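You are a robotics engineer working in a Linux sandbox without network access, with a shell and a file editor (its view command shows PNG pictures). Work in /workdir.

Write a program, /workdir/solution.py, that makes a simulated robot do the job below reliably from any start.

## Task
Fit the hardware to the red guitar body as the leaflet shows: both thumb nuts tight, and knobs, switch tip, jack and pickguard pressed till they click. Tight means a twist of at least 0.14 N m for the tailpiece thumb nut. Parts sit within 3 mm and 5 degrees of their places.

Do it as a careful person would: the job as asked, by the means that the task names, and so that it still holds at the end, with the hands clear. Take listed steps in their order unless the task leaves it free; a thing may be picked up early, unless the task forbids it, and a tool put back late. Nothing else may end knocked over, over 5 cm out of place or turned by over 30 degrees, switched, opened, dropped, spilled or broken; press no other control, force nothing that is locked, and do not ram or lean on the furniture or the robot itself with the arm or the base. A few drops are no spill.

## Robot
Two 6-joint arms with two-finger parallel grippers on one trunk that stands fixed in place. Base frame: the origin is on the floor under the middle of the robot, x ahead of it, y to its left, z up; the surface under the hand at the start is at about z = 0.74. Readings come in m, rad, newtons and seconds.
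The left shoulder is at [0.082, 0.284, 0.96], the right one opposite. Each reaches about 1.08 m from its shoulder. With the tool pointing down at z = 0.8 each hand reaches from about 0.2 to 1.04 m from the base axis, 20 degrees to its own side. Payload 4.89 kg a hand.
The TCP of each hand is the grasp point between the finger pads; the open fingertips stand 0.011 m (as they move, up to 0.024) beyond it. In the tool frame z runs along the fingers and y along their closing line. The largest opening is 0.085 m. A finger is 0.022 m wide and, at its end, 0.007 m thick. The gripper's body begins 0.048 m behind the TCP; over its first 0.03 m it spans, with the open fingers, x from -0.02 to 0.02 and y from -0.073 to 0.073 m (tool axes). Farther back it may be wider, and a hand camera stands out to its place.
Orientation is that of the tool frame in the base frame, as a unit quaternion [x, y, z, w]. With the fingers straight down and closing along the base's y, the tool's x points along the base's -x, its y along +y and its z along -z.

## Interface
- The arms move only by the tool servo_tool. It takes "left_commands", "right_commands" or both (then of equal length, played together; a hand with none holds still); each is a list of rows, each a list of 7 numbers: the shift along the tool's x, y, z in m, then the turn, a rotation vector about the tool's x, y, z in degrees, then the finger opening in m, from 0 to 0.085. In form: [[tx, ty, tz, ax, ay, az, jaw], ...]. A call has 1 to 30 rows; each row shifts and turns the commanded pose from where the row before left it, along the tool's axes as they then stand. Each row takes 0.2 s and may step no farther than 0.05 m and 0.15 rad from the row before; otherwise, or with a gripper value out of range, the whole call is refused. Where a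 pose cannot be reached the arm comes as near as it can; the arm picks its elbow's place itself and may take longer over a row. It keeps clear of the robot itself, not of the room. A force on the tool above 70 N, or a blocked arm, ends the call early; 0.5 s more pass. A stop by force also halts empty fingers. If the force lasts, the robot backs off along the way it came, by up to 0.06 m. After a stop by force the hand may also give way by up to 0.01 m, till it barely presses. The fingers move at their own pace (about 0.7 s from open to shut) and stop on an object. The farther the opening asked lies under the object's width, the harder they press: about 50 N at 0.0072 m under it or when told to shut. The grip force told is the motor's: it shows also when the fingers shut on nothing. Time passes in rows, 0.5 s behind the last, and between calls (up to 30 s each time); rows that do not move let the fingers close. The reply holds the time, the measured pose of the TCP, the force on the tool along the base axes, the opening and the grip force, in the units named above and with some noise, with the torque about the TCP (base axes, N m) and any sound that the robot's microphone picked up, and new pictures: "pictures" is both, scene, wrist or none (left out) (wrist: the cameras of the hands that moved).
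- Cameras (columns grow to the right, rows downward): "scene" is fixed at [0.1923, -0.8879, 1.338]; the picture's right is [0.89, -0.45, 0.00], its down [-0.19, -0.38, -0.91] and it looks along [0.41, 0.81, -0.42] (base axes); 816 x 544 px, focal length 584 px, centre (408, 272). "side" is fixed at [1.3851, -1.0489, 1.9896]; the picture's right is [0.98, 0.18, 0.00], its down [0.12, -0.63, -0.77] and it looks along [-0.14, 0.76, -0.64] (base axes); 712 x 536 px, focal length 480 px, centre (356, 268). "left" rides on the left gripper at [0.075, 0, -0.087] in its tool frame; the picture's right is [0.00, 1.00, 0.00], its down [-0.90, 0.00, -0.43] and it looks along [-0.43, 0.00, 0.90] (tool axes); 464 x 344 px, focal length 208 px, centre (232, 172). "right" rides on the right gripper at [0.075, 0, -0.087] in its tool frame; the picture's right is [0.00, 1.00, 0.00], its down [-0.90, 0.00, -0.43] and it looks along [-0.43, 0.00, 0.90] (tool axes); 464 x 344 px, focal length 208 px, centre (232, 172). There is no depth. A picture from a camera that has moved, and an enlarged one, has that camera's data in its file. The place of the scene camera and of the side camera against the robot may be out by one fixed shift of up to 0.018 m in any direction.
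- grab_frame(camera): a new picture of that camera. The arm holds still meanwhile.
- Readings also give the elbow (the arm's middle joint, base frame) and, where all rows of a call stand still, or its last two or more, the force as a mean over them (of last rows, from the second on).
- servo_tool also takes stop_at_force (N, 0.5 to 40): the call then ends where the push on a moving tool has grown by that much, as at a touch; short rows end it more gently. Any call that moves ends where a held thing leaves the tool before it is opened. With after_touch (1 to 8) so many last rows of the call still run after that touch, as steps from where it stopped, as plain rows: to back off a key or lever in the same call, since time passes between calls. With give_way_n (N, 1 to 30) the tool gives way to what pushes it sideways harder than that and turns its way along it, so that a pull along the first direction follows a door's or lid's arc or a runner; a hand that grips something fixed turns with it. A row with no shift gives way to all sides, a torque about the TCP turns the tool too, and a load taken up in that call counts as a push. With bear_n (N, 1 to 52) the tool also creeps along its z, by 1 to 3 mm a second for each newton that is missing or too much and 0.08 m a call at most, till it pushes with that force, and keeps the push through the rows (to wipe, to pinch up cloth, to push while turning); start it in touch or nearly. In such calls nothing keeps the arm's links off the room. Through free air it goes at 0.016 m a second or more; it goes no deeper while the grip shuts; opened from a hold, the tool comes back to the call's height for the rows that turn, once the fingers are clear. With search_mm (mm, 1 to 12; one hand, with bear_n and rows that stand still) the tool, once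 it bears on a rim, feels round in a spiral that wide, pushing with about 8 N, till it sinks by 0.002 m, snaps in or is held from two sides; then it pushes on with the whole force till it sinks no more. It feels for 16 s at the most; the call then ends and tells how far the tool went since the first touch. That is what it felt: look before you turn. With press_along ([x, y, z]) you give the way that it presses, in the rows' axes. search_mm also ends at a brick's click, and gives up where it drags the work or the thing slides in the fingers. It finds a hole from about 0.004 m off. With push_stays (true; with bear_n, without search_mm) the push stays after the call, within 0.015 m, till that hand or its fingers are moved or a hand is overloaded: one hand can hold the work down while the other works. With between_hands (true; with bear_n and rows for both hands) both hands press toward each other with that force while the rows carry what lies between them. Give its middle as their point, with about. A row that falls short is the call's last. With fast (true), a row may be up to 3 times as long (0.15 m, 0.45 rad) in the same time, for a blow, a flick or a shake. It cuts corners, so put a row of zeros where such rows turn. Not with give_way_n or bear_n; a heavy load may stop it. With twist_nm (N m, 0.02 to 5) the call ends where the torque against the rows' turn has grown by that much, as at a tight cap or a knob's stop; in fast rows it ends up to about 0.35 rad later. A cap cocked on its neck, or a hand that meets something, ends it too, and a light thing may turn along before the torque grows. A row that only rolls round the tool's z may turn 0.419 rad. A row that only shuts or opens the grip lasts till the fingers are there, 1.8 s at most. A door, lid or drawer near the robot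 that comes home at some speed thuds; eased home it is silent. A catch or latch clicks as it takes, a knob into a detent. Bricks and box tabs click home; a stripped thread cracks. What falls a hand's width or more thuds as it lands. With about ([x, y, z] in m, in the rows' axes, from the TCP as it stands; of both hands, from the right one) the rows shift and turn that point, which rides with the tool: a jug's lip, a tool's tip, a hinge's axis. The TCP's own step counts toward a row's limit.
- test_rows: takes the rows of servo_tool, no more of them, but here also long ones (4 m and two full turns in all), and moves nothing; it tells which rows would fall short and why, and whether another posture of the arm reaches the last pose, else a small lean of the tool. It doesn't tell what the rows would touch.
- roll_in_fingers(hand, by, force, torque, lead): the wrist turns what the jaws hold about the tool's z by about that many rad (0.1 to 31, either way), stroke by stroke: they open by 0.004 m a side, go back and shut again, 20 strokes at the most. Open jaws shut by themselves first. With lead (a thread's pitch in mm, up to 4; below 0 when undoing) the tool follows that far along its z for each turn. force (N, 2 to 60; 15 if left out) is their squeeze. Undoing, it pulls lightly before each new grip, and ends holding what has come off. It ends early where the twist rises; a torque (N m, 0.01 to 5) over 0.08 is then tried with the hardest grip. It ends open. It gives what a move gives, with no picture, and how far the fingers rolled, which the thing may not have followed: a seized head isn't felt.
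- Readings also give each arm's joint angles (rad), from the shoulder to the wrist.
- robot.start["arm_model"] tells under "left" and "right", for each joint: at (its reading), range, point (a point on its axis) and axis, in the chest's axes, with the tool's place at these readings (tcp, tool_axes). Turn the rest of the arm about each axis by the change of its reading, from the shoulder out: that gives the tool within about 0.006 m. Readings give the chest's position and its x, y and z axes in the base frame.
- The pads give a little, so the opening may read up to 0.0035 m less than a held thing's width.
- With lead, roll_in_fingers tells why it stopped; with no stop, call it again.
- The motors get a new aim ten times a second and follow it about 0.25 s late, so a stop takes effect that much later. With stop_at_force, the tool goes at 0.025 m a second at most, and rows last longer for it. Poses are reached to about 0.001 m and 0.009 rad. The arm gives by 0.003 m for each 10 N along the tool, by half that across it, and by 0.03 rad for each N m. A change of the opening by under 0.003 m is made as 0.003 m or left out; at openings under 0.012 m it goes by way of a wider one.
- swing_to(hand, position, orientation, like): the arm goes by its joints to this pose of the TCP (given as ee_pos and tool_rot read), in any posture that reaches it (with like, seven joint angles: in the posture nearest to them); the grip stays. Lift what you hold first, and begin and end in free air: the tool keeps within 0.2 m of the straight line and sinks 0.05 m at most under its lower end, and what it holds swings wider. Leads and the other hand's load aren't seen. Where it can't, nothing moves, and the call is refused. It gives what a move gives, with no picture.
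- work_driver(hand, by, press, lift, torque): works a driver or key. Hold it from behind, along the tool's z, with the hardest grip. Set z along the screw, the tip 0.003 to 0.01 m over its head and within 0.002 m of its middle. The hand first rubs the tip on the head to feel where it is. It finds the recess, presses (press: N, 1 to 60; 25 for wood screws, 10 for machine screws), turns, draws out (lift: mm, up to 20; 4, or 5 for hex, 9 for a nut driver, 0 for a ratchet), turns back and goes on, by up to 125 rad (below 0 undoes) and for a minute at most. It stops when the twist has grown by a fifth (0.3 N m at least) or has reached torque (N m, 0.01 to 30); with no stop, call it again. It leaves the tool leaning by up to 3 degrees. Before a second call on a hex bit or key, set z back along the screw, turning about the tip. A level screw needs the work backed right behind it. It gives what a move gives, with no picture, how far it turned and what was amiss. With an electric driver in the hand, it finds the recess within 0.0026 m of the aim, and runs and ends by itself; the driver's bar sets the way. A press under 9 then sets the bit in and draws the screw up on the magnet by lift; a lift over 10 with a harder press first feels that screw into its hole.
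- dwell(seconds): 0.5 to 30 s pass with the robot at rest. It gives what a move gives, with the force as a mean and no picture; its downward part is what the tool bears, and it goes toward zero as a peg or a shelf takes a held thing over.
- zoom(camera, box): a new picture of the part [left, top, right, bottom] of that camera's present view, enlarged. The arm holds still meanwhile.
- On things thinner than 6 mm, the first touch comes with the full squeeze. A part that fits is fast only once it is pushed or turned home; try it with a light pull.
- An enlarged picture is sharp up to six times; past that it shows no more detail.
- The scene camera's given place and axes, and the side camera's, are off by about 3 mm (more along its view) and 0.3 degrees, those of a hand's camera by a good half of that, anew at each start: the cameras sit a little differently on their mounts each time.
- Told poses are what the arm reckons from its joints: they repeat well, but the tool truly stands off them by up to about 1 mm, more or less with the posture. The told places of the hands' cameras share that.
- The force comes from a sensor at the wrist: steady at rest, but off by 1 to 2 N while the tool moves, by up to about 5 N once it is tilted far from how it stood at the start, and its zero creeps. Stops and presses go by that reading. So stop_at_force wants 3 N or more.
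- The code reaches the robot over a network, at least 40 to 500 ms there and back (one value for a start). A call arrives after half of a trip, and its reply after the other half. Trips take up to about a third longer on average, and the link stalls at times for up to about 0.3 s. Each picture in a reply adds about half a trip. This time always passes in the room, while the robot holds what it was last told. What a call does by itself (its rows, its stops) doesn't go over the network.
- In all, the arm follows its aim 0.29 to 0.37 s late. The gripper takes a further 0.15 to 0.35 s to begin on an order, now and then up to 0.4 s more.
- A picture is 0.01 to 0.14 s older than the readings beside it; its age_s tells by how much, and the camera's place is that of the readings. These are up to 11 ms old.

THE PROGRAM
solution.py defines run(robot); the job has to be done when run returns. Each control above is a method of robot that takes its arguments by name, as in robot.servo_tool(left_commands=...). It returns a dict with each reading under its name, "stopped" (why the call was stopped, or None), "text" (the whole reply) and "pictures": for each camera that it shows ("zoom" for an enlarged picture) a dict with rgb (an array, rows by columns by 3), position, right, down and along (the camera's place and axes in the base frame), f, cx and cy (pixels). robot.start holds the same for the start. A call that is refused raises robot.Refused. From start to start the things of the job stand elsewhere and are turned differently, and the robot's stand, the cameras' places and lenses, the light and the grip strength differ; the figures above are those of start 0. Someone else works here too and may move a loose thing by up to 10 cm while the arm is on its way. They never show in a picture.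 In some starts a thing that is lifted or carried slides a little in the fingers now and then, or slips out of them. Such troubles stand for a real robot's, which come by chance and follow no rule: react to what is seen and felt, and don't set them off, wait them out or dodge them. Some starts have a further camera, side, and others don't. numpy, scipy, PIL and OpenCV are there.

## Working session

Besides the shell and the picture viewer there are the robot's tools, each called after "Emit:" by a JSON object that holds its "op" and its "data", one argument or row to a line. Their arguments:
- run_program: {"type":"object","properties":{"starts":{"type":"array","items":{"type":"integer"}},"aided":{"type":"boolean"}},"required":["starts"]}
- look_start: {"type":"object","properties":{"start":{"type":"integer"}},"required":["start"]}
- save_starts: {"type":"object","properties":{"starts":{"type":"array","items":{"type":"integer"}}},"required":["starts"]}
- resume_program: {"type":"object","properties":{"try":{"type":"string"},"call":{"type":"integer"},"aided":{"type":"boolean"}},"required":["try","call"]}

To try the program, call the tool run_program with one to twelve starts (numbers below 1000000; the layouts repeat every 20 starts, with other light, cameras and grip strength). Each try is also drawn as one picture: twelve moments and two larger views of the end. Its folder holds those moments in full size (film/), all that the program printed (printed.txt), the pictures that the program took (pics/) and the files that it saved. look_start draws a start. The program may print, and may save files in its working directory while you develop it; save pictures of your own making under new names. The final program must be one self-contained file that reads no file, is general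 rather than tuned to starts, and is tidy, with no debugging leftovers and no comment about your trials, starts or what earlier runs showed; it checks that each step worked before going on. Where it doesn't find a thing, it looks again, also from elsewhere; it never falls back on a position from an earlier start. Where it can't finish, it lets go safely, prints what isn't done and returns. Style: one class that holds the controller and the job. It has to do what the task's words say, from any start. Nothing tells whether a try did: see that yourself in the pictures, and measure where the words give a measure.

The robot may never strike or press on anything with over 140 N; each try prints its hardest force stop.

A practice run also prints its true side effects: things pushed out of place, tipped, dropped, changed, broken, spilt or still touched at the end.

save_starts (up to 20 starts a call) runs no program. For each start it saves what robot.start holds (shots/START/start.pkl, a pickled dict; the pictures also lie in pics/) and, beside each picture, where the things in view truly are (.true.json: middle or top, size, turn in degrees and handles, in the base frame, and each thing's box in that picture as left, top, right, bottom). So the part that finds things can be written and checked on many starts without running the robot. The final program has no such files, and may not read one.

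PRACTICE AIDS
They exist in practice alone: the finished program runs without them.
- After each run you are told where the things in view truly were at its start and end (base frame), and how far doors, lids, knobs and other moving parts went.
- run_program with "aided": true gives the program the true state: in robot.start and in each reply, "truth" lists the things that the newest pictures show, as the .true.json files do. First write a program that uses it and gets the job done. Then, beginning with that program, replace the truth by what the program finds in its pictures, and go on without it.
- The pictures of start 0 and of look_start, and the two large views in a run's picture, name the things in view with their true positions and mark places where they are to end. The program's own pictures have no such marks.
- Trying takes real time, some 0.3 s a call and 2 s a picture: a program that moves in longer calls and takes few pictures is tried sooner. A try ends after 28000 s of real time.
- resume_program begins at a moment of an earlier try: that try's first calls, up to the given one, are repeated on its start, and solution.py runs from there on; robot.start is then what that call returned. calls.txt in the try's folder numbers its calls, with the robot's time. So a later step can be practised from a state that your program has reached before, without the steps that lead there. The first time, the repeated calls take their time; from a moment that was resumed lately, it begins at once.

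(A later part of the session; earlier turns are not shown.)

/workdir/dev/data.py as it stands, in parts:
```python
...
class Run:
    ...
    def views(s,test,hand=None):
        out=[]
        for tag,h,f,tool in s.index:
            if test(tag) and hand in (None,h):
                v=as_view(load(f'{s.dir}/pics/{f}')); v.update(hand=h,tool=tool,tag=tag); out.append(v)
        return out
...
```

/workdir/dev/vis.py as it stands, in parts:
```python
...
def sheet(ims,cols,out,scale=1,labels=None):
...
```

```bash
cd /workdir && cat dev/m0.py dev/collect2.py dev/data.py dev/vis.py dev/pfit.py dev/fitbody.py dev/fitfing.py dev/truth.py
```

```text
import cv2
import numpy as np
from scipy.spatial.transform import Rotation
MM = 0.001
HANDS = ("left", "right")
SIDE = {"left": 1, "right": -1}

def frame(position=(0, 0, 0), rotation=None):
    T = np.eye(4); T[:3, 3] = position
    if rotation is not None: T[:3, :3] = rotation
    return T
def spin(vector):
    return cv2.Rodrigues(np.asarray(vector, float))[0]
def rotvec(R):
    return Rotation.from_matrix(R).as_rotvec()
def turn(axis, degrees):
    return spin(np.radians(degrees) * np.eye(3)["xyz".index(axis)])
def place(T, points):
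    return np.asarray(points) @ T[:3, :3].T + T[:3, 3]
def inverse(T):
    return frame(-T[:3, :3].T @ T[:3, 3], T[:3, :3].T)
def pointing_down(yaw=0.0, tilt=0.0):
    return turn("z", yaw) @ turn("y", 180 - tilt)
def project(view, points):
    local = place(inverse(view["pose"]), points)
    return view["f"] * local[..., :2] / local[..., 2:] + view["centre"]

class Job:
    def __init__(self, robot):
        self.robot = robot
        self.state = dict(robot.start)
        self.jaw = {h: 0.085 for h in HANDS}
        self.calls = 0; self.index = []
        self.mount = {h: inverse(self.tool(h)) @ self.as_view(robot.start["pictures"][h])["pose"] for h in HANDS}
    def call(self, name, **a):
        reply = getattr(self.robot, name)(**a); self.calls += 1
        self.state.update(reply)
        return reply
    def tool(self, hand):
        return frame(self.state[hand + "_ee_pos"], Rotation.from_quat(self.state[hand + "_tool_rot"]).as_matrix())
    def joints(self, hand):
        return np.array(self.state[hand + "_joint angles"])
    def forward(self, hand, q):
        m = self.robot.start["arm_model"][hand]
        T = frame(self.state["chest position"], np.transpose(self.state["chest axes"]))
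        points, axes = [], []
        for point, axis, angle in zip(np.array(m["point"]), np.array(m["axis"]), q - m["at"]):
            points.append(place(T, point)); axes.append(T[:3, :3] @ axis)
            R = spin(axis * angle)
            T = T @ frame(point - R @ point, R)
        return T @ frame(m["tcp"], np.transpose(m["tool_axes"])), np.array(points), np.array(axes)
    def solve(self, hand, goal):
        m = self.robot.start["arm_model"][hand]
        low, high = np.transpose(m["range"])
        q = np.array(m["at"])
        T, points, axes = self.forward(hand, q)
        x = T[:3, :3].T @ (spin(np.cross(goal[:3, 2], T[:3, 2])) @ goal[:3, 0])
        q[6] += np.arctan2(x[1], x[0]) * np.sign(axes[6] @ T[:3, 2])
        for _ in range(30):
            T, points, axes = self.forward(hand, q)
            error = np.r_[goal[:3, 3] - T[:3, 3], 0.3 * rotvec(goal[:3, :3] @ T[:3, :3].T)]
            if np.linalg.norm(error) < 0.3 * MM:
                q[6] = (q[6] + np.pi) % (2 * np.pi) - np.pi
                ok = q[3] > 0.2 and 0.3 < q[5] < np.pi - 0.3 and np.all((q >= low + 0.04 * (high > low)) & (q <= high - 0.04 * (high > low)))
                return q if ok else None
            J = np.c_[np.cross(axes, T[:3, 3] - points), 0.3 * axes].T
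            step = J.T @ np.linalg.solve(J @ J.T + 1e-5 * np.eye(6), error)
            q = q + step * min(1, 0.5 / np.abs(step).max())
            q[3] = max(q[3], 0.1)
        return None
    def move(self, hand, goals, jaw=None, **options):
        if jaw is not None: self.jaw[hand] = jaw
        T, q = self.tool(hand), self.joints(hand)
        rows = []
        for goal in goals:
            q1 = self.solve(hand, goal)
            if q1 is None: print('unreachable',hand,goal[:3,3]); return False
            n = int(max(np.linalg.norm(goal[:3, 3] - T[:3, 3]) / 0.045, np.linalg.norm(rotvec(T[:3,:3].T@goal[:3,:3]))/0.14)) + 1
            while True:
                path = [T] + [frame(T[:3, 3] + (goal[:3, 3] - T[:3, 3]) * s, self.forward(hand, q + (q1 - q) * s)[0][:3, :3]) for s in np.arange(1, n) / n] + [goal]
                steps = [inverse(a) @ b for a, b in zip(path, path[1:])]
                worst = max(np.linalg.norm(rotvec(d[:3, :3])) for d in steps)
                if worst < 0.148: break
                n = int(n * worst / 0.14) + 1
            rows += [[*map(float, d[:3, 3]), *map(float, np.degrees(rotvec(d[:3, :3]))), self.jaw[hand]] for d in steps]
            T, q = goal, q1
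        for i in range(0, len(rows), 30):
            r = self.call("servo_tool", **{hand + "_commands": rows[i:i + 30]}, **options)
            if r["stopped"]: print('STOP',r['stopped']); return False
        e=np.linalg.norm(self.tool(hand)[:3,3]-goal[:3,3])
        if e>0.004: print('short',e,r['text'][-300:])
        return True
    @staticmethod
    def as_view(p):
        R = np.c_[p["right"], p["down"], p["along"]]
        return dict(rgb=p["rgb"], pose=frame(p["position"], Rotation.from_matrix(R).as_matrix()), f=p["f"], centre=np.array([p["cx"], p["cy"]]))
    def zoom(self, hand, box, tag):
        v=self.as_view(self.call("zoom", camera=hand, box=[int(round(b)) for b in box])["pictures"]["zoom"])
        self.index.append((tag,hand,'%03d_zoom'%self.calls,self.tool(hand))); return v
    def grab(self, hand, tag):
        v=self.as_view(self.call("grab_frame", camera=hand)["pictures"][hand])
        self.index.append((tag,hand,'%03d_%s'%(self.calls,hand),self.tool(hand))); return v
    def zoom_on(self, hand, X, size, tag):
        cam = dict(pose=self.tool(hand) @ self.mount[hand], f=207.7, centre=np.array([232,172]))
        u, v = project(cam, X); d = place(inverse(cam['pose']), X)[2]
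        hh = np.clip(207.7 * size / 2 / d, 29, 171); w = hh * 464 / 344
        u = np.clip(u, w, 464 - w); v = np.clip(v, hh, 344 - hh)
        return self.zoom(hand, [u - w, v - hh, u + w, v + hh], tag)
    def camera_at(self, hand, position, R):
        return frame(np.asarray(position) - R @ self.mount[hand][:3, 3], R)
import pickle
def run(robot):
    j=Job(robot)
    T={}
    def note():
        for t in j.state.get('truth',[]):
            if 'size' in t: T[(t['name'],round(t['centre'][0],2),round(t['centre'][1],2))]=t
    note()
    park={h:frame([0.45,0.55*SIDE[h],1.08],pointing_down()) for h in HANDS}
    j.move('left',[frame([0.65,0.1,1.08],pointing_down())]); j.move('right',[park['right']]); j.grab('left','first'); note()
    b=[t for t in T.values() if 'body' in t['name']]
    B=np.array(b[0]['centre']); B[2]=0.787
    for h in HANDS:
        sg=SIDE[h]
        for k,(yaw,tilt,dy) in enumerate(((0,-10,0.03),(0,35,0.05),(-80,-5,0.06),(80,25,0.06),(140,0,0.06))):
            R=pointing_down(yaw*sg,tilt); X=B+[-0.02,dy*sg*0.5,0]
            G=j.camera_at(h,X-0.25*(R@[-np.sin(0.2),0,np.cos(0.2)]),R)
            if j.move(h,[G]):
                j.zoom_on(h,X,0.2,('cal',k)); note()
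                if k in (0,1):
                    j.zoom(h,[80,192,188,272],('finger',k)); j.zoom(h,[276,192,384,272],('finger',k))
        j.move(h,[frame(B+[0.0,-0.035,0.1],pointing_down())],0.022)
        j.move(h,[frame(B+[0.0,-0.035,0.03],pointing_down())],0.022)
        j.state.update(robot.servo_tool(**{h+'_commands':[[0,0,0.001,0,0,0,0.022]]*14},stop_at_force=4))
        print(h,'touch',j.tool(h)[:3,3],j.state[h+'_force'])
        j.move(h,[frame(B+[0.0,-0.035,0.15],pointing_down())],0.085)
        seen=set()
        parts=[t for t in T.values() if t['centre'][1]*sg>(B[1]-0.07)*sg and not any(w in t['name'] for w in('patch','guitar')) and max(t['size'])<0.14]
        for t in sorted(parts,key=lambda t:t['centre'][0]):
            X=np.array(t['centre'])
            if (t['name'],t['tilt']) in seen or 'black' in t['name']: continue
            seen.add((t['name'],t['tilt']))
            for k,(yaw,tilt) in enumerate(((0,-10),(0,48),(-70*sg,45),(-130*sg,35),(50*sg,20))):
                R=pointing_down(yaw,tilt)
                G=j.camera_at(h,X-0.24*(R@[-np.sin(0.36),0,np.cos(0.36)]),R)
                if j.solve(h,G) is None or (X[0]>B[0]+0.1 and k>2): continue
                up=lambda A:frame([A[0,3],A[1,3],max(A[2,3],0.93)],A[:3,:3])
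                if j.move(h,[up(j.tool(h)),up(G),G]): j.zoom_on(h,X,max(t['size'])*1.05+0.008,('part',t['name'],tuple(t['centre']),k))
        j.move(h,[frame(j.tool(h)[:3,3]+[-0.05,0,0.1],j.tool(h)[:3,:3]),park[h]])
    pickle.dump(dict(index=j.index,truth=list(T.values()),mount=j.mount),open('index.pkl','wb'))
import sys,pickle,glob,os
sys.path.insert(0,'/workdir/dev')
import numpy as np, cv2
from vis import load, sheet
from scipy.spatial.transform import Rotation
np.set_printoptions(precision=4,suppress=True,linewidth=200)
def as_view(p):
    R = np.c_[p["right"], p["down"], p["along"]]
    T=np.eye(4); T[:3,:3]=Rotation.from_matrix(R).as_matrix(); T[:3,3]=p['position']
    return dict(rgb=p["rgb"], pose=T, f=p["f"], centre=np.array([p["cx"], p["cy"]]))
def runs():
    return {int(os.path.dirname(f).split('start')[1]):os.path.dirname(f) for f in sorted(glob.glob('/workdir/runs/*/index.pkl'))}
class Run:
    def __init__(s,start):
        s.dir=runs()[start]; d=pickle.load(open(s.dir+'/index.pkl','rb')); s.index=d['index']; s.truth=d['truth']; s.mount=d['mount']; s.start=start
        fs=[os.path.basename(f) for f in sorted(glob.glob(s.dir+'/pics/*.png'),key=lambda f:int(os.path.basename(f).split('_')[0])) if not os.path.basename(f).startswith('000')]
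        assert len(fs)==len(s.index)
        s.index=[(a,b,f,t) for (a,b,_,t),f in zip(s.index,fs)]
    def views(s,test,hand=None):
        out=[]
        for tag,h,f,tool in s.index:
            if test(tag) and hand in (None,h):
                v=as_view(load(f'{s.dir}/pics/{f}')); v.update(hand=h,tool=tool,tag=tag); out.append(v)
        return out
    def thing(s,name): return [t for t in s.truth if name in t['name']]
def place(T,P): return np.asarray(P)@T[:3,:3].T+T[:3,3]
def project(v,P):
    L=place(np.linalg.inv(v['pose']),P); return v['f']*L[...,:2]/L[...,2:]+v['centre']
def flat(v,T,xr,yr,res,grid=0.01):
    """plane z=0 of T; x to the right, y up"""
    xs=np.arange(xr[0],xr[1],res); ys=np.arange(yr[1],yr[0],-res)
    X=np.stack([*np.meshgrid(xs,ys),np.zeros((len(ys),len(xs)))],-1)
    uv=(project(v,place(T,X))-0.5).astype(np.float32)
    im=cv2.remap(v['rgb'],uv[...,0],uv[...,1],cv2.INTER_CUBIC)
    if grid:
      for k in np.arange(-60,61)*grid:
        x=int(round((k-xr[0])/res)); y=int(round((yr[1]-k)/res)); c=(0,255,0) if abs(k/grid)%5<1e-6 or abs(k/grid)%5>4.99 else (0,160,255)
        if 0<=x<im.shape[1]: im[::5,x]=c
        if 0<=y<im.shape[0]: im[y,::5]=c
    return im
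import numpy as np, cv2, json, glob
def load(f):
    f=f.replace('.png','').replace('.json','')
    p={k:np.array(v) if isinstance(v,list) else v for k,v in json.load(open(f+'.json')).items()}
    p['rgb']=cv2.imread(f+'.png')[:,:,::-1].copy()
    return p
def proj(p,X):
    d=np.asarray(X,float)-p['position']
    z=d@p['along']
    return np.stack([p['cx']+p['f']*(d@p['right'])/z,p['cy']+p['f']*(d@p['down'])/z],-1)
def ray(p,u,v):
    d=p['along']+p['right']*(u-p['cx'])/p['f']+p['down']*(v-p['cy'])/p['f']
    return d/np.linalg.norm(d)
def onz(p,u,v,z):
    d=ray(p,u,v); return p['position']+d*(z-p['position'][2])/d[2]
def sheet(ims,cols,out,scale=1,labels=None):
    ims=[cv2.resize(i,None,fx=scale,fy=scale,interpolation=cv2.INTER_CUBIC if scale>1 else cv2.INTER_AREA) if scale!=1 else i for i in ims]
    h=max(i.shape[0] for i in ims); w=max(i.shape[1] for i in ims)
    W=np.zeros((h*((len(ims)+cols-1)//cols),w*cols,3),np.uint8)
    for k,i in enumerate(ims):
        if i.ndim==2: i=np.dstack([i]*3)
        y,x=(k//cols)*h,(k%cols)*w
        W[y:y+i.shape[0],x:x+i.shape[1]]=i
        if labels: 
            cv2.putText(W,str(labels[k]),(x+3,y+14),0,0.5,(0,0,0),3); cv2.putText(W,str(labels[k]),(x+3,y+14),0,0.5,(255,255,0),1)
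    cv2.imwrite(out,W[:,:,::-1])
def tri(obs):
    A=np.zeros((3,3));b=np.zeros(3)
    for p,(u,v) in obs:
        d=ray(p,u,v); M=np.eye(3)-np.outer(d,d); A+=M; b+=M@p['position']
    return np.linalg.solve(A,b)
def ortho(p,x0,x1,y0,y1,z,res):
    """rows: x from x1 down to x0 ; cols: y from y1 to y0"""
    xs=np.arange(x1,x0,-res); ys=np.arange(y1,y0,-res)
    X=np.stack([*np.meshgrid(xs,ys,indexing='ij'),np.full((len(xs),len(ys)),z)],-1)
    uv=proj(p,X).astype(np.float32)-0.5
    h,w=p['rgb'].shape[:2]
    m=(uv[...,0]>=0)&(uv[...,0]<w-1)&(uv[...,1]>=0)&(uv[...,1]<h-1)
    return cv2.remap(p['rgb'],uv[...,0],uv[...,1],cv2.INTER_LINEAR),m
import sys; sys.path.insert(0,'/workdir/dev')
import data, copy
from data import Run, sheet, flat
exec(open('/workdir/src/a_geom.py').read()+open('/workdir/src/b_draw.py').read()+'class J:\n'+open('/workdir/src/d_fit.py').read())
j=J()
def mk(v,C=None):
    return SimpleNamespace(rgb=v['rgb'],told=v['pose'],pose=v['pose'] if C is None else v['pose']@C,f=v['f'],centre=v['centre'],blurred={},hand=v['hand'],tag=v['tag'],tool=v['tool'],
        blockers=[moved_planes(v['tool'],box_planes(b+np.array([[-1.5e-3]*3,[1.5e-3]*3]))) for b in hand_boxes(0.085)[:7]])
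def draw(v,model,pose,scale=2,crop=None,col=(0,255,0)):
    im=cv2.resize(v.rgb,None,fx=scale,fy=scale,interpolation=cv2.INTER_CUBIC)
    for u in project(v,place(pose,model.points[j.edges_in(v,model,pose)])): cv2.circle(im,(int((u[0]*scale-.5)*16),int((u[1]*scale-.5)*16)),14,col,-1,cv2.LINE_AA,4)
    return im
def pjac(fn,P,names,spacing):
    m=edge_model(fn(**P),spacing); D=[]
    for n in names:
        for e in (1e-4,-1e-4):
            m2=edge_model(fn(**{**P,n:P[n]+e}),spacing)
            if len(m2.points)==len(m.points): break
        D.append((m2.points-m.points)/e)
    return m,np.array(D)
def pfit(fn,P,names,groups,reaches,spacing=1.5,spread=(8,8,8,20,20,20),calib=False):
    """groups: list of dict(pose,views,[C]) ; fits shape parameters jointly"""
    P=dict(P); K=len(names)
    for reach in reaches:
        m,D=pjac(fn,P,names,spacing)
        L=np.eye(K)/2.0**2; Rr=np.zeros(K); keep=[]
        for g in groups:
            n=12 if calib else 6
            sp=np.array(g.get('spread',spread))*np.repeat([MM,np.pi/180],3)
            A=np.zeros((n+K,n+K)); b=np.zeros(n+K); A[:6,:6]=np.diag(1/sp**2)
            if calib:
                s=np.repeat([1.5*MM,0.003],3); A[6:12,6:12]=np.diag(1/s**2); b[6:12]=-np.r_[g['C'][:3,3],rotvec(g['C'][:3,:3])]/s**2
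            for v in g['views']:
                idx=j.edges_in(v,m,g['pose'])
                if not len(idx): continue
                mt=j.match_edges(v,m,g['pose'],idx,reach*MM)
                Jc=[mt.gradient,np.cross(mt.points-g['pose'][:3,3],mt.gradient)]
                if calib: Jc+=[-mt.gradient@v.pose[:3,:3],-np.cross(mt.points-v.pose[:3,3],mt.gradient)@v.pose[:3,:3]]
                Jc.append(np.einsum('knc,nc->nk',D[:,idx],mt.gradient@g['pose'][:3,:3]) if K else np.zeros((len(idx),0)))
                a,bb=j.normal_equations(mt,np.hstack(Jc),reach*MM); A+=a; b+=bb
            Ai=np.linalg.inv(A[:n,:n]); L+=A[n:,n:]-A[n:,:n]@Ai@A[:n,n:]; Rr+=b[n:]-A[n:,:n]@Ai@b[:n]; keep.append((Ai,A[:n,n:],b[:n]))
        dp=np.linalg.solve(L,Rr) if K else np.zeros(0)
        for n_,d in zip(names,dp): P[n_]+=d
        for g,(Ai,B,b) in zip(groups,keep):
            c=Ai@(b-B@dp); g['pose']=frame(g['pose'][:3,3]+c[:3],spin(c[3:6])@g['pose'][:3,:3])
            if calib:
                g['C']=g['C']@frame(c[6:9],spin(c[9:]))
                for v in g['views']: v.pose=v.told@g['C']
    return P
def show(P): print({k:round(float(v),2) for k,v in P.items()})
exec(open('/workdir/dev/pfit.py').read())
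import pickle
def body(c1,c2,cw,cl,cr,px,py,pd,ph,sx,sy,sd,sh,st,pt,jx,jy,jd,g1,g2,gy,gd,kx,ky,kl,kw,nx,nw,rd,rp):
    P=[pocket(oblong(cw,cl,cr,(c1,0))),pocket(oblong(cw,cl,cr,(c2,0))),pocket(oblong(kl,kw,0,(kx,ky))),
       mark(circle(jd,(jx,jy)),0),mark(circle(gd,(g1,gy)),0),mark(circle(gd,(g2,gy)),0)]
    n=pocket(oblong(44,nw,0,(nx+22,0))); n.edges=[tuple(a[:3] for a in n.edges[0])]; P.append(n)
    for s in (1,-1):
        P+=[mark(circle(pd,(px,s*py)),ph),mark(circle(sd,(sx,s*sy)),sh),rod(rd,sh,st,(sx,s*sy),sharp=()),rod(rp,ph,pt,(px,s*py),sharp=())]
    return P
P=dict(c1=-4,c2=84,cw=34.6,cl=84.6,cr=5,px=-44,py=37,pd=16,ph=3,sx=-88,sy=41,sd=14.5,sh=1.5,st=21,pt=12,jx=-141.5,jy=-20,jd=16,g1=42,g2=102,gy=-72,gd=5.2,kx=-68.5,ky=-90,kl=114,kw=21,nx=112,nw=52,rd=6,rp=4)
if __name__=='__main__':
  G=[]
  for s in data.runs():
    r=Run(s); B=np.array(r.thing('body')[0]['centre'])
    for h in HANDS:
        G.append(dict(s=s,h=h,B=B,pose=frame([B[0]+0.001,B[1]+0.005,0.7885],turn('z',-90)),C=np.eye(4),views=[mk(v) for v in r.views(lambda t:t[0]=='cal',h)],mount=r.mount[h]))
  sp=(8,8,8,0.5,0.5,5)
  pfit(body,P,[],G,[4,3,2,2,1.5],2.5,sp,True)
  P=pfit(body,P,[k for k in P if k!='sx'],G,[2,1.5,1.5,1,1,1,0.7,0.7,0.7,0.7],2.5,sp,True); show(P)
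  m=edge_model(body(**P),2.5)
  for g in G:
    M=g['mount']@g['C']
    print(g['s'],g['h'][0],len(g['views']),(g['pose'][:3,3]-g['B'])*1e3,np.degrees(rotvec(g['pose'][:3,:3]@turn('z',90))).round(2),'C',(g['C'][:3,3]*1e3).round(1),np.degrees(rotvec(g['C'][:3,:3])).round(2),'M',(M[:3,3]*1e3).round(1),'%.2f'%j.agreement(m,g['pose'],g['views'])[0])
  for g in G[:2]:
    for v in g['views']: print(((j.fit(m,g['pose'],[v],(1,0.7))[:3,3]-g['pose'][:3,3])*1e3).round(2),end=' ')
    print()
  pickle.dump({(g['s'],g['h']):(g['C'],g['pose']) for g in G},open('/workdir/dev/cal.pkl','wb'))
  sheet([draw(v,m,G[0]['pose']) for v in G[0]['views'][:4]],2,'/workdir/view/a.png')
exec(open('/workdir/dev/pfit.py').read())
import pickle
cal=pickle.load(open('/workdir/dev/cal.pkl','rb'))
def fing(w,t,inner,tip):
    return [block(oblong(w,t,0,(0,s*(inner+t/2))),tip-30,tip) for s in (1,-1)]
P=dict(w=22,t=7,inner=42.6,tip=10.7)
m=edge_model(fing(**P)); ims=[]
for s in list(data.runs())[:6]:
    r=Run(s)
    for h in HANDS:
        vs=[mk(v,cal[s,h][0]) for v in r.views(lambda t:t[0]=='frame',h)]
        for v in vs: v.blockers=[]
        v=vs[3]; v.rgb=(255*(v.rgb/255.)**0.6).astype(np.uint8)
        im=draw(v,m,v.tool,5)
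        ims.append(np.hstack([im[195*5:275*5,100*5:165*5],im[195*5:275*5,300*5:365*5]]))
sheet(ims,3,'/workdir/view/a.png',0.9)
import json,glob,sys
def things(s):
    out=[]
    for f in sorted(glob.glob(f'/workdir/shots/{s}/pics/*.true.json')):
        for t in json.load(open(f))['things']:
            if not any(t['name']==u['name'] and t['centre']==u['centre'] for u in out): out.append(t)
    return out
if __name__=='__main__':
    for s in sys.argv[1:]:
        print('==',s)
        for t in sorted(things(s),key=lambda t:t['name']):
            if 'patch' in t['name']: continue
            print('  %-22s'%t['name'],t['centre'],t['size'],t['yaw'],t['tilt'],{k:v for k,v in t.items() if k not in('name','centre','size','yaw','tilt','box','foot_top_z')} or '')
```

View /workdir/start0/pics/000_scene.png

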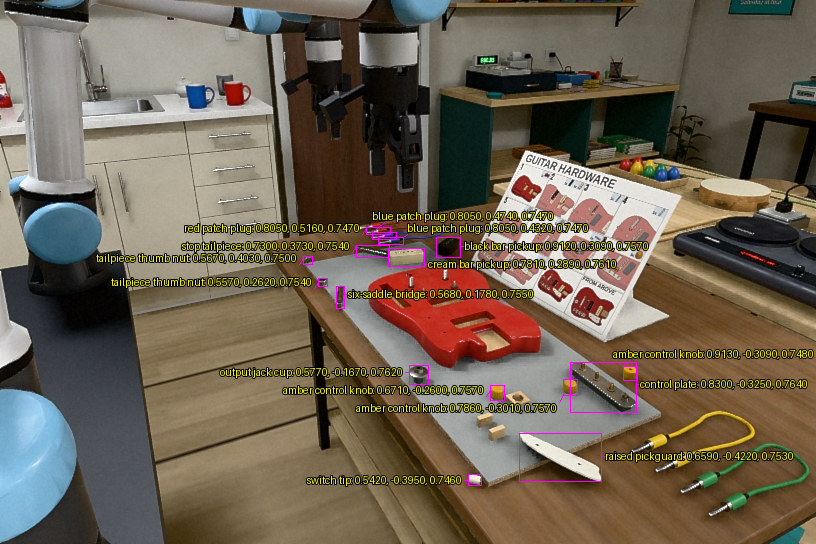

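```bash
cd /workdir && cat > dev/see.py <<'E'
import sys; sys.path.insert(0,'/workdir/dev')
from data import *
names=sys.argv[1].split(','); starts=[int(s) for s in sys.argv[2].split(',')]
ims=[];lab=[]
for s in starts:
    r=Run(s)
    for n in names:
        for v in r.views(lambda t:t[0]=='part' and n in t[1]):
            ims.append(v['rgb']); lab.append(f"{s} {v['tag'][1][-8:]} {v['tag'][3]}")
print(len(ims))
sheet(ims,int(sys.argv[3]) if len(sys.argv)>3 else 5,'/workdir/view/a.png',float(sys.argv[4]) if len(sys.argv)>4 else 0.8,lab)
E
python3 dev/see.py bridge,tailpiece\ ,stop 40,47 ; python3 - <<'E'
import sys; sys.path.insert(0,'/workdir/dev')
from data import *
import collections
for s in (40,47,50,51):
    r=Run(s); print(s,collections.Counter((t[1][-12:],t[2]) for t,*_ in r.index if t[0]=='part'))
E
```

```text
34
40 Counter({('ce thumb nut', (0.557, 0.262, 0.754)): 5, ('addle bridge', (0.568, 0.178, 0.755)): 5, ('op tailpiece', (0.73, 0.373, 0.754)): 5, ('m bar pickup', (0.781, 0.289, 0.761)): 5, ('put jack cup', (0.577, -0.167, 0.762)): 5, ('ed pickguard', (0.66, -0.422, 0.753)): 5, ('control knob', (0.671, -0.26, 0.757)): 5, ('ce thumb nut', (0.567, 0.403, 0.75)): 4, ('switch tip', (0.542, -0.395, 0.746)): 4, ('ontrol plate', (0.83, -0.325, 0.764)): 4, ('control knob', (0.913, -0.309, 0.748)): 2})
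47 Counter({('op tailpiece', (0.592, 0.298, 0.754)): 5, ('addle bridge', (0.608, 0.37, 0.755)): 5, ('ce thumb nut', (0.667, 0.229, 0.754)): 5, ('control knob', (0.562, -0.31, 0.757)): 5, ('ed pickguard', (0.613, -0.271, 0.758)): 5, ('switch tip', (0.688, -0.247, 0.755)): 5, ('put jack cup', (0.721, -0.379, 0.762)): 5, ('m bar pickup', (0.808, 0.257, 0.761)): 4, ('ontrol plate', (0.855, -0.274, 0.764)): 3})
50 Counter({('op tailpiece', (0.589, 0.327, 0.754)): 5, ('addle bridge', (0.645, 0.242, 0.755)): 5, ('ce thumb nut', (0.689, 0.283, 0.754)): 5, ('ed pickguard', (0.573, -0.287, 0.757)): 5, ('switch tip', (0.639, -0.242, 0.755)): 5, ('control knob', (0.68, -0.33, 0.757)): 5, ('put jack cup', (0.702, -0.405, 0.762)): 5, ('ontrol plate', (0.83, -0.325, 0.764)): 4, ('m bar pickup', (0.864, 0.251, 0.761)): 3})
51 Counter({('op tailpiece', (0.545, 0.177, 0.752)): 5, ('addle bridge', (0.599, 0.291, 0.755)): 5, ('ce thumb nut', (0.725, 0.304, 0.754)): 5, ('put jack cup', (0.544, -0.083, 0.753)): 5, ('ed pickguard', (0.557, -0.253, 0.754)): 5, ('control knob', (0.697, -0.377, 0.757)): 5, ('switch tip', (0.729, -0.3, 0.755)): 5, ('ce thumb nut', (0.56, 0.401, 0.75)): 4, ('m bar pickup', (0.81, 0.245, 0.761)): 4, ('ontrol plate', (0.853, -0.297, 0.764)): 3})
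```

View /workdir/view/a.png

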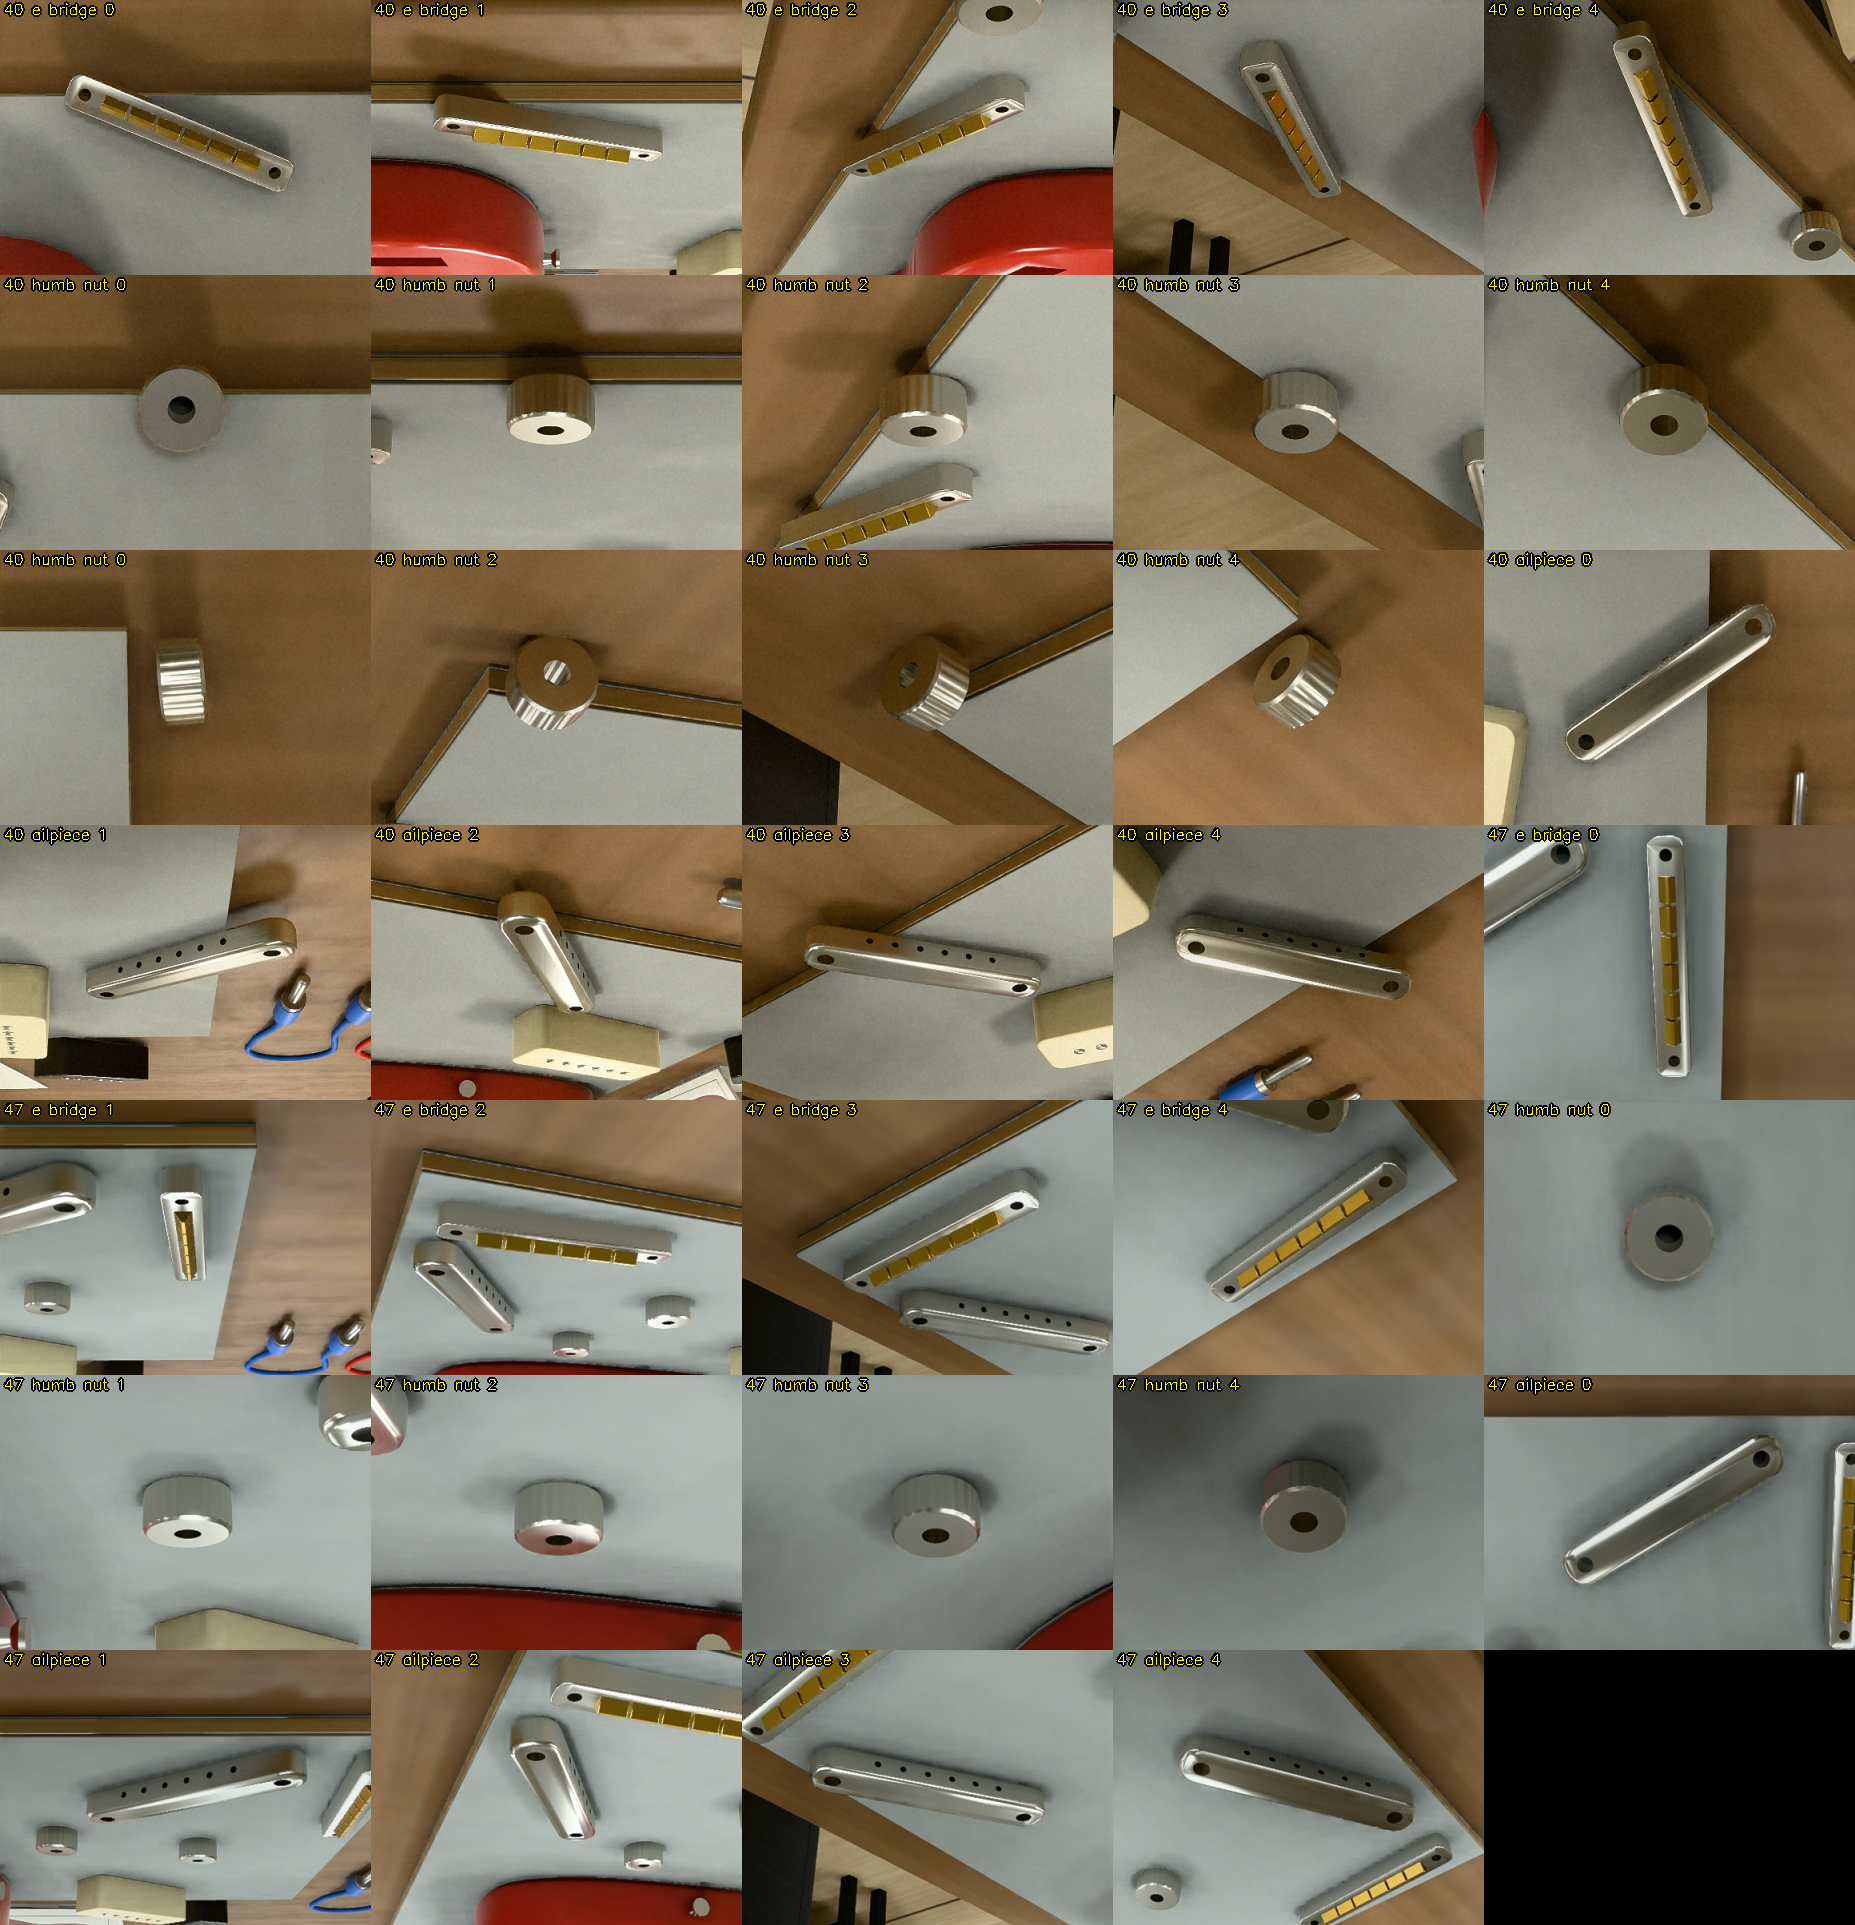

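```bash
cd /workdir && python3 dev/see.py jack,guard,plate 47,51 5 0.8
```

```text
26
```

View /workdir/view/a.png

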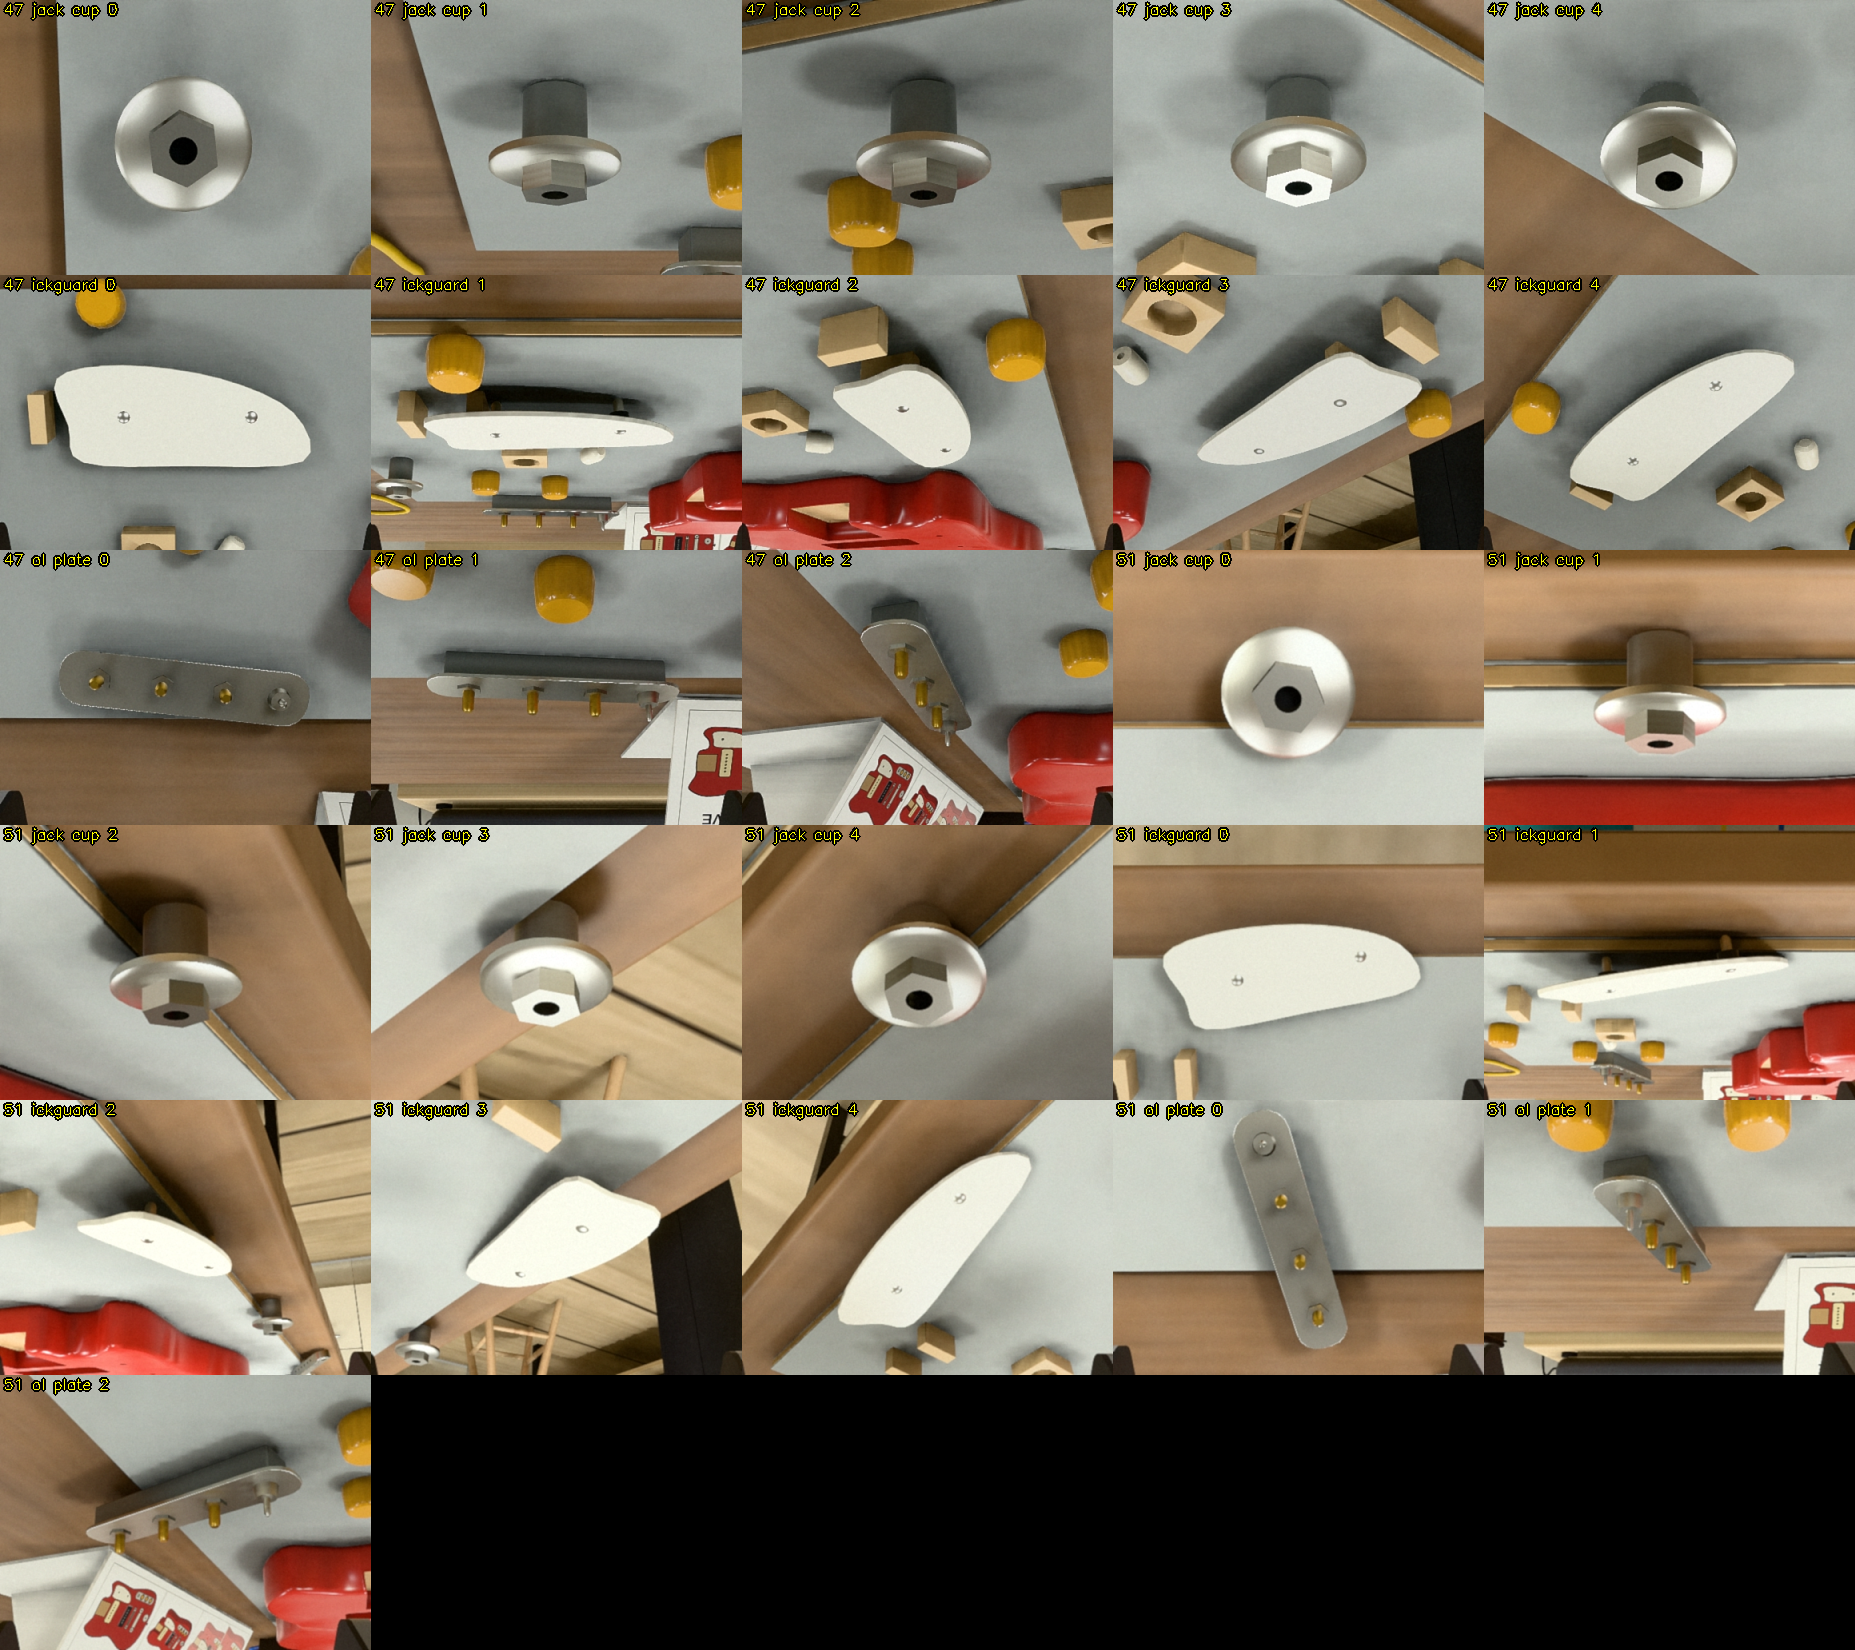

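```bash
cd /workdir && python3 dev/see.py knob,tip,pickup 47,40 5 0.8; python3 - <<'E'
import sys; sys.path.insert(0,'/workdir/dev')
from data import *
ims=[];lab=[]
for s in (40,47,50,51):
    r=Run(s)
    for v in r.views(lambda t:t[0]=='finger','left'):
        ims.append(v['rgb']); lab.append(f"{s} {v['tag']}")
sheet(ims,4,'/workdir/view/b.png',0.9,lab)
E
```

```text
30
```

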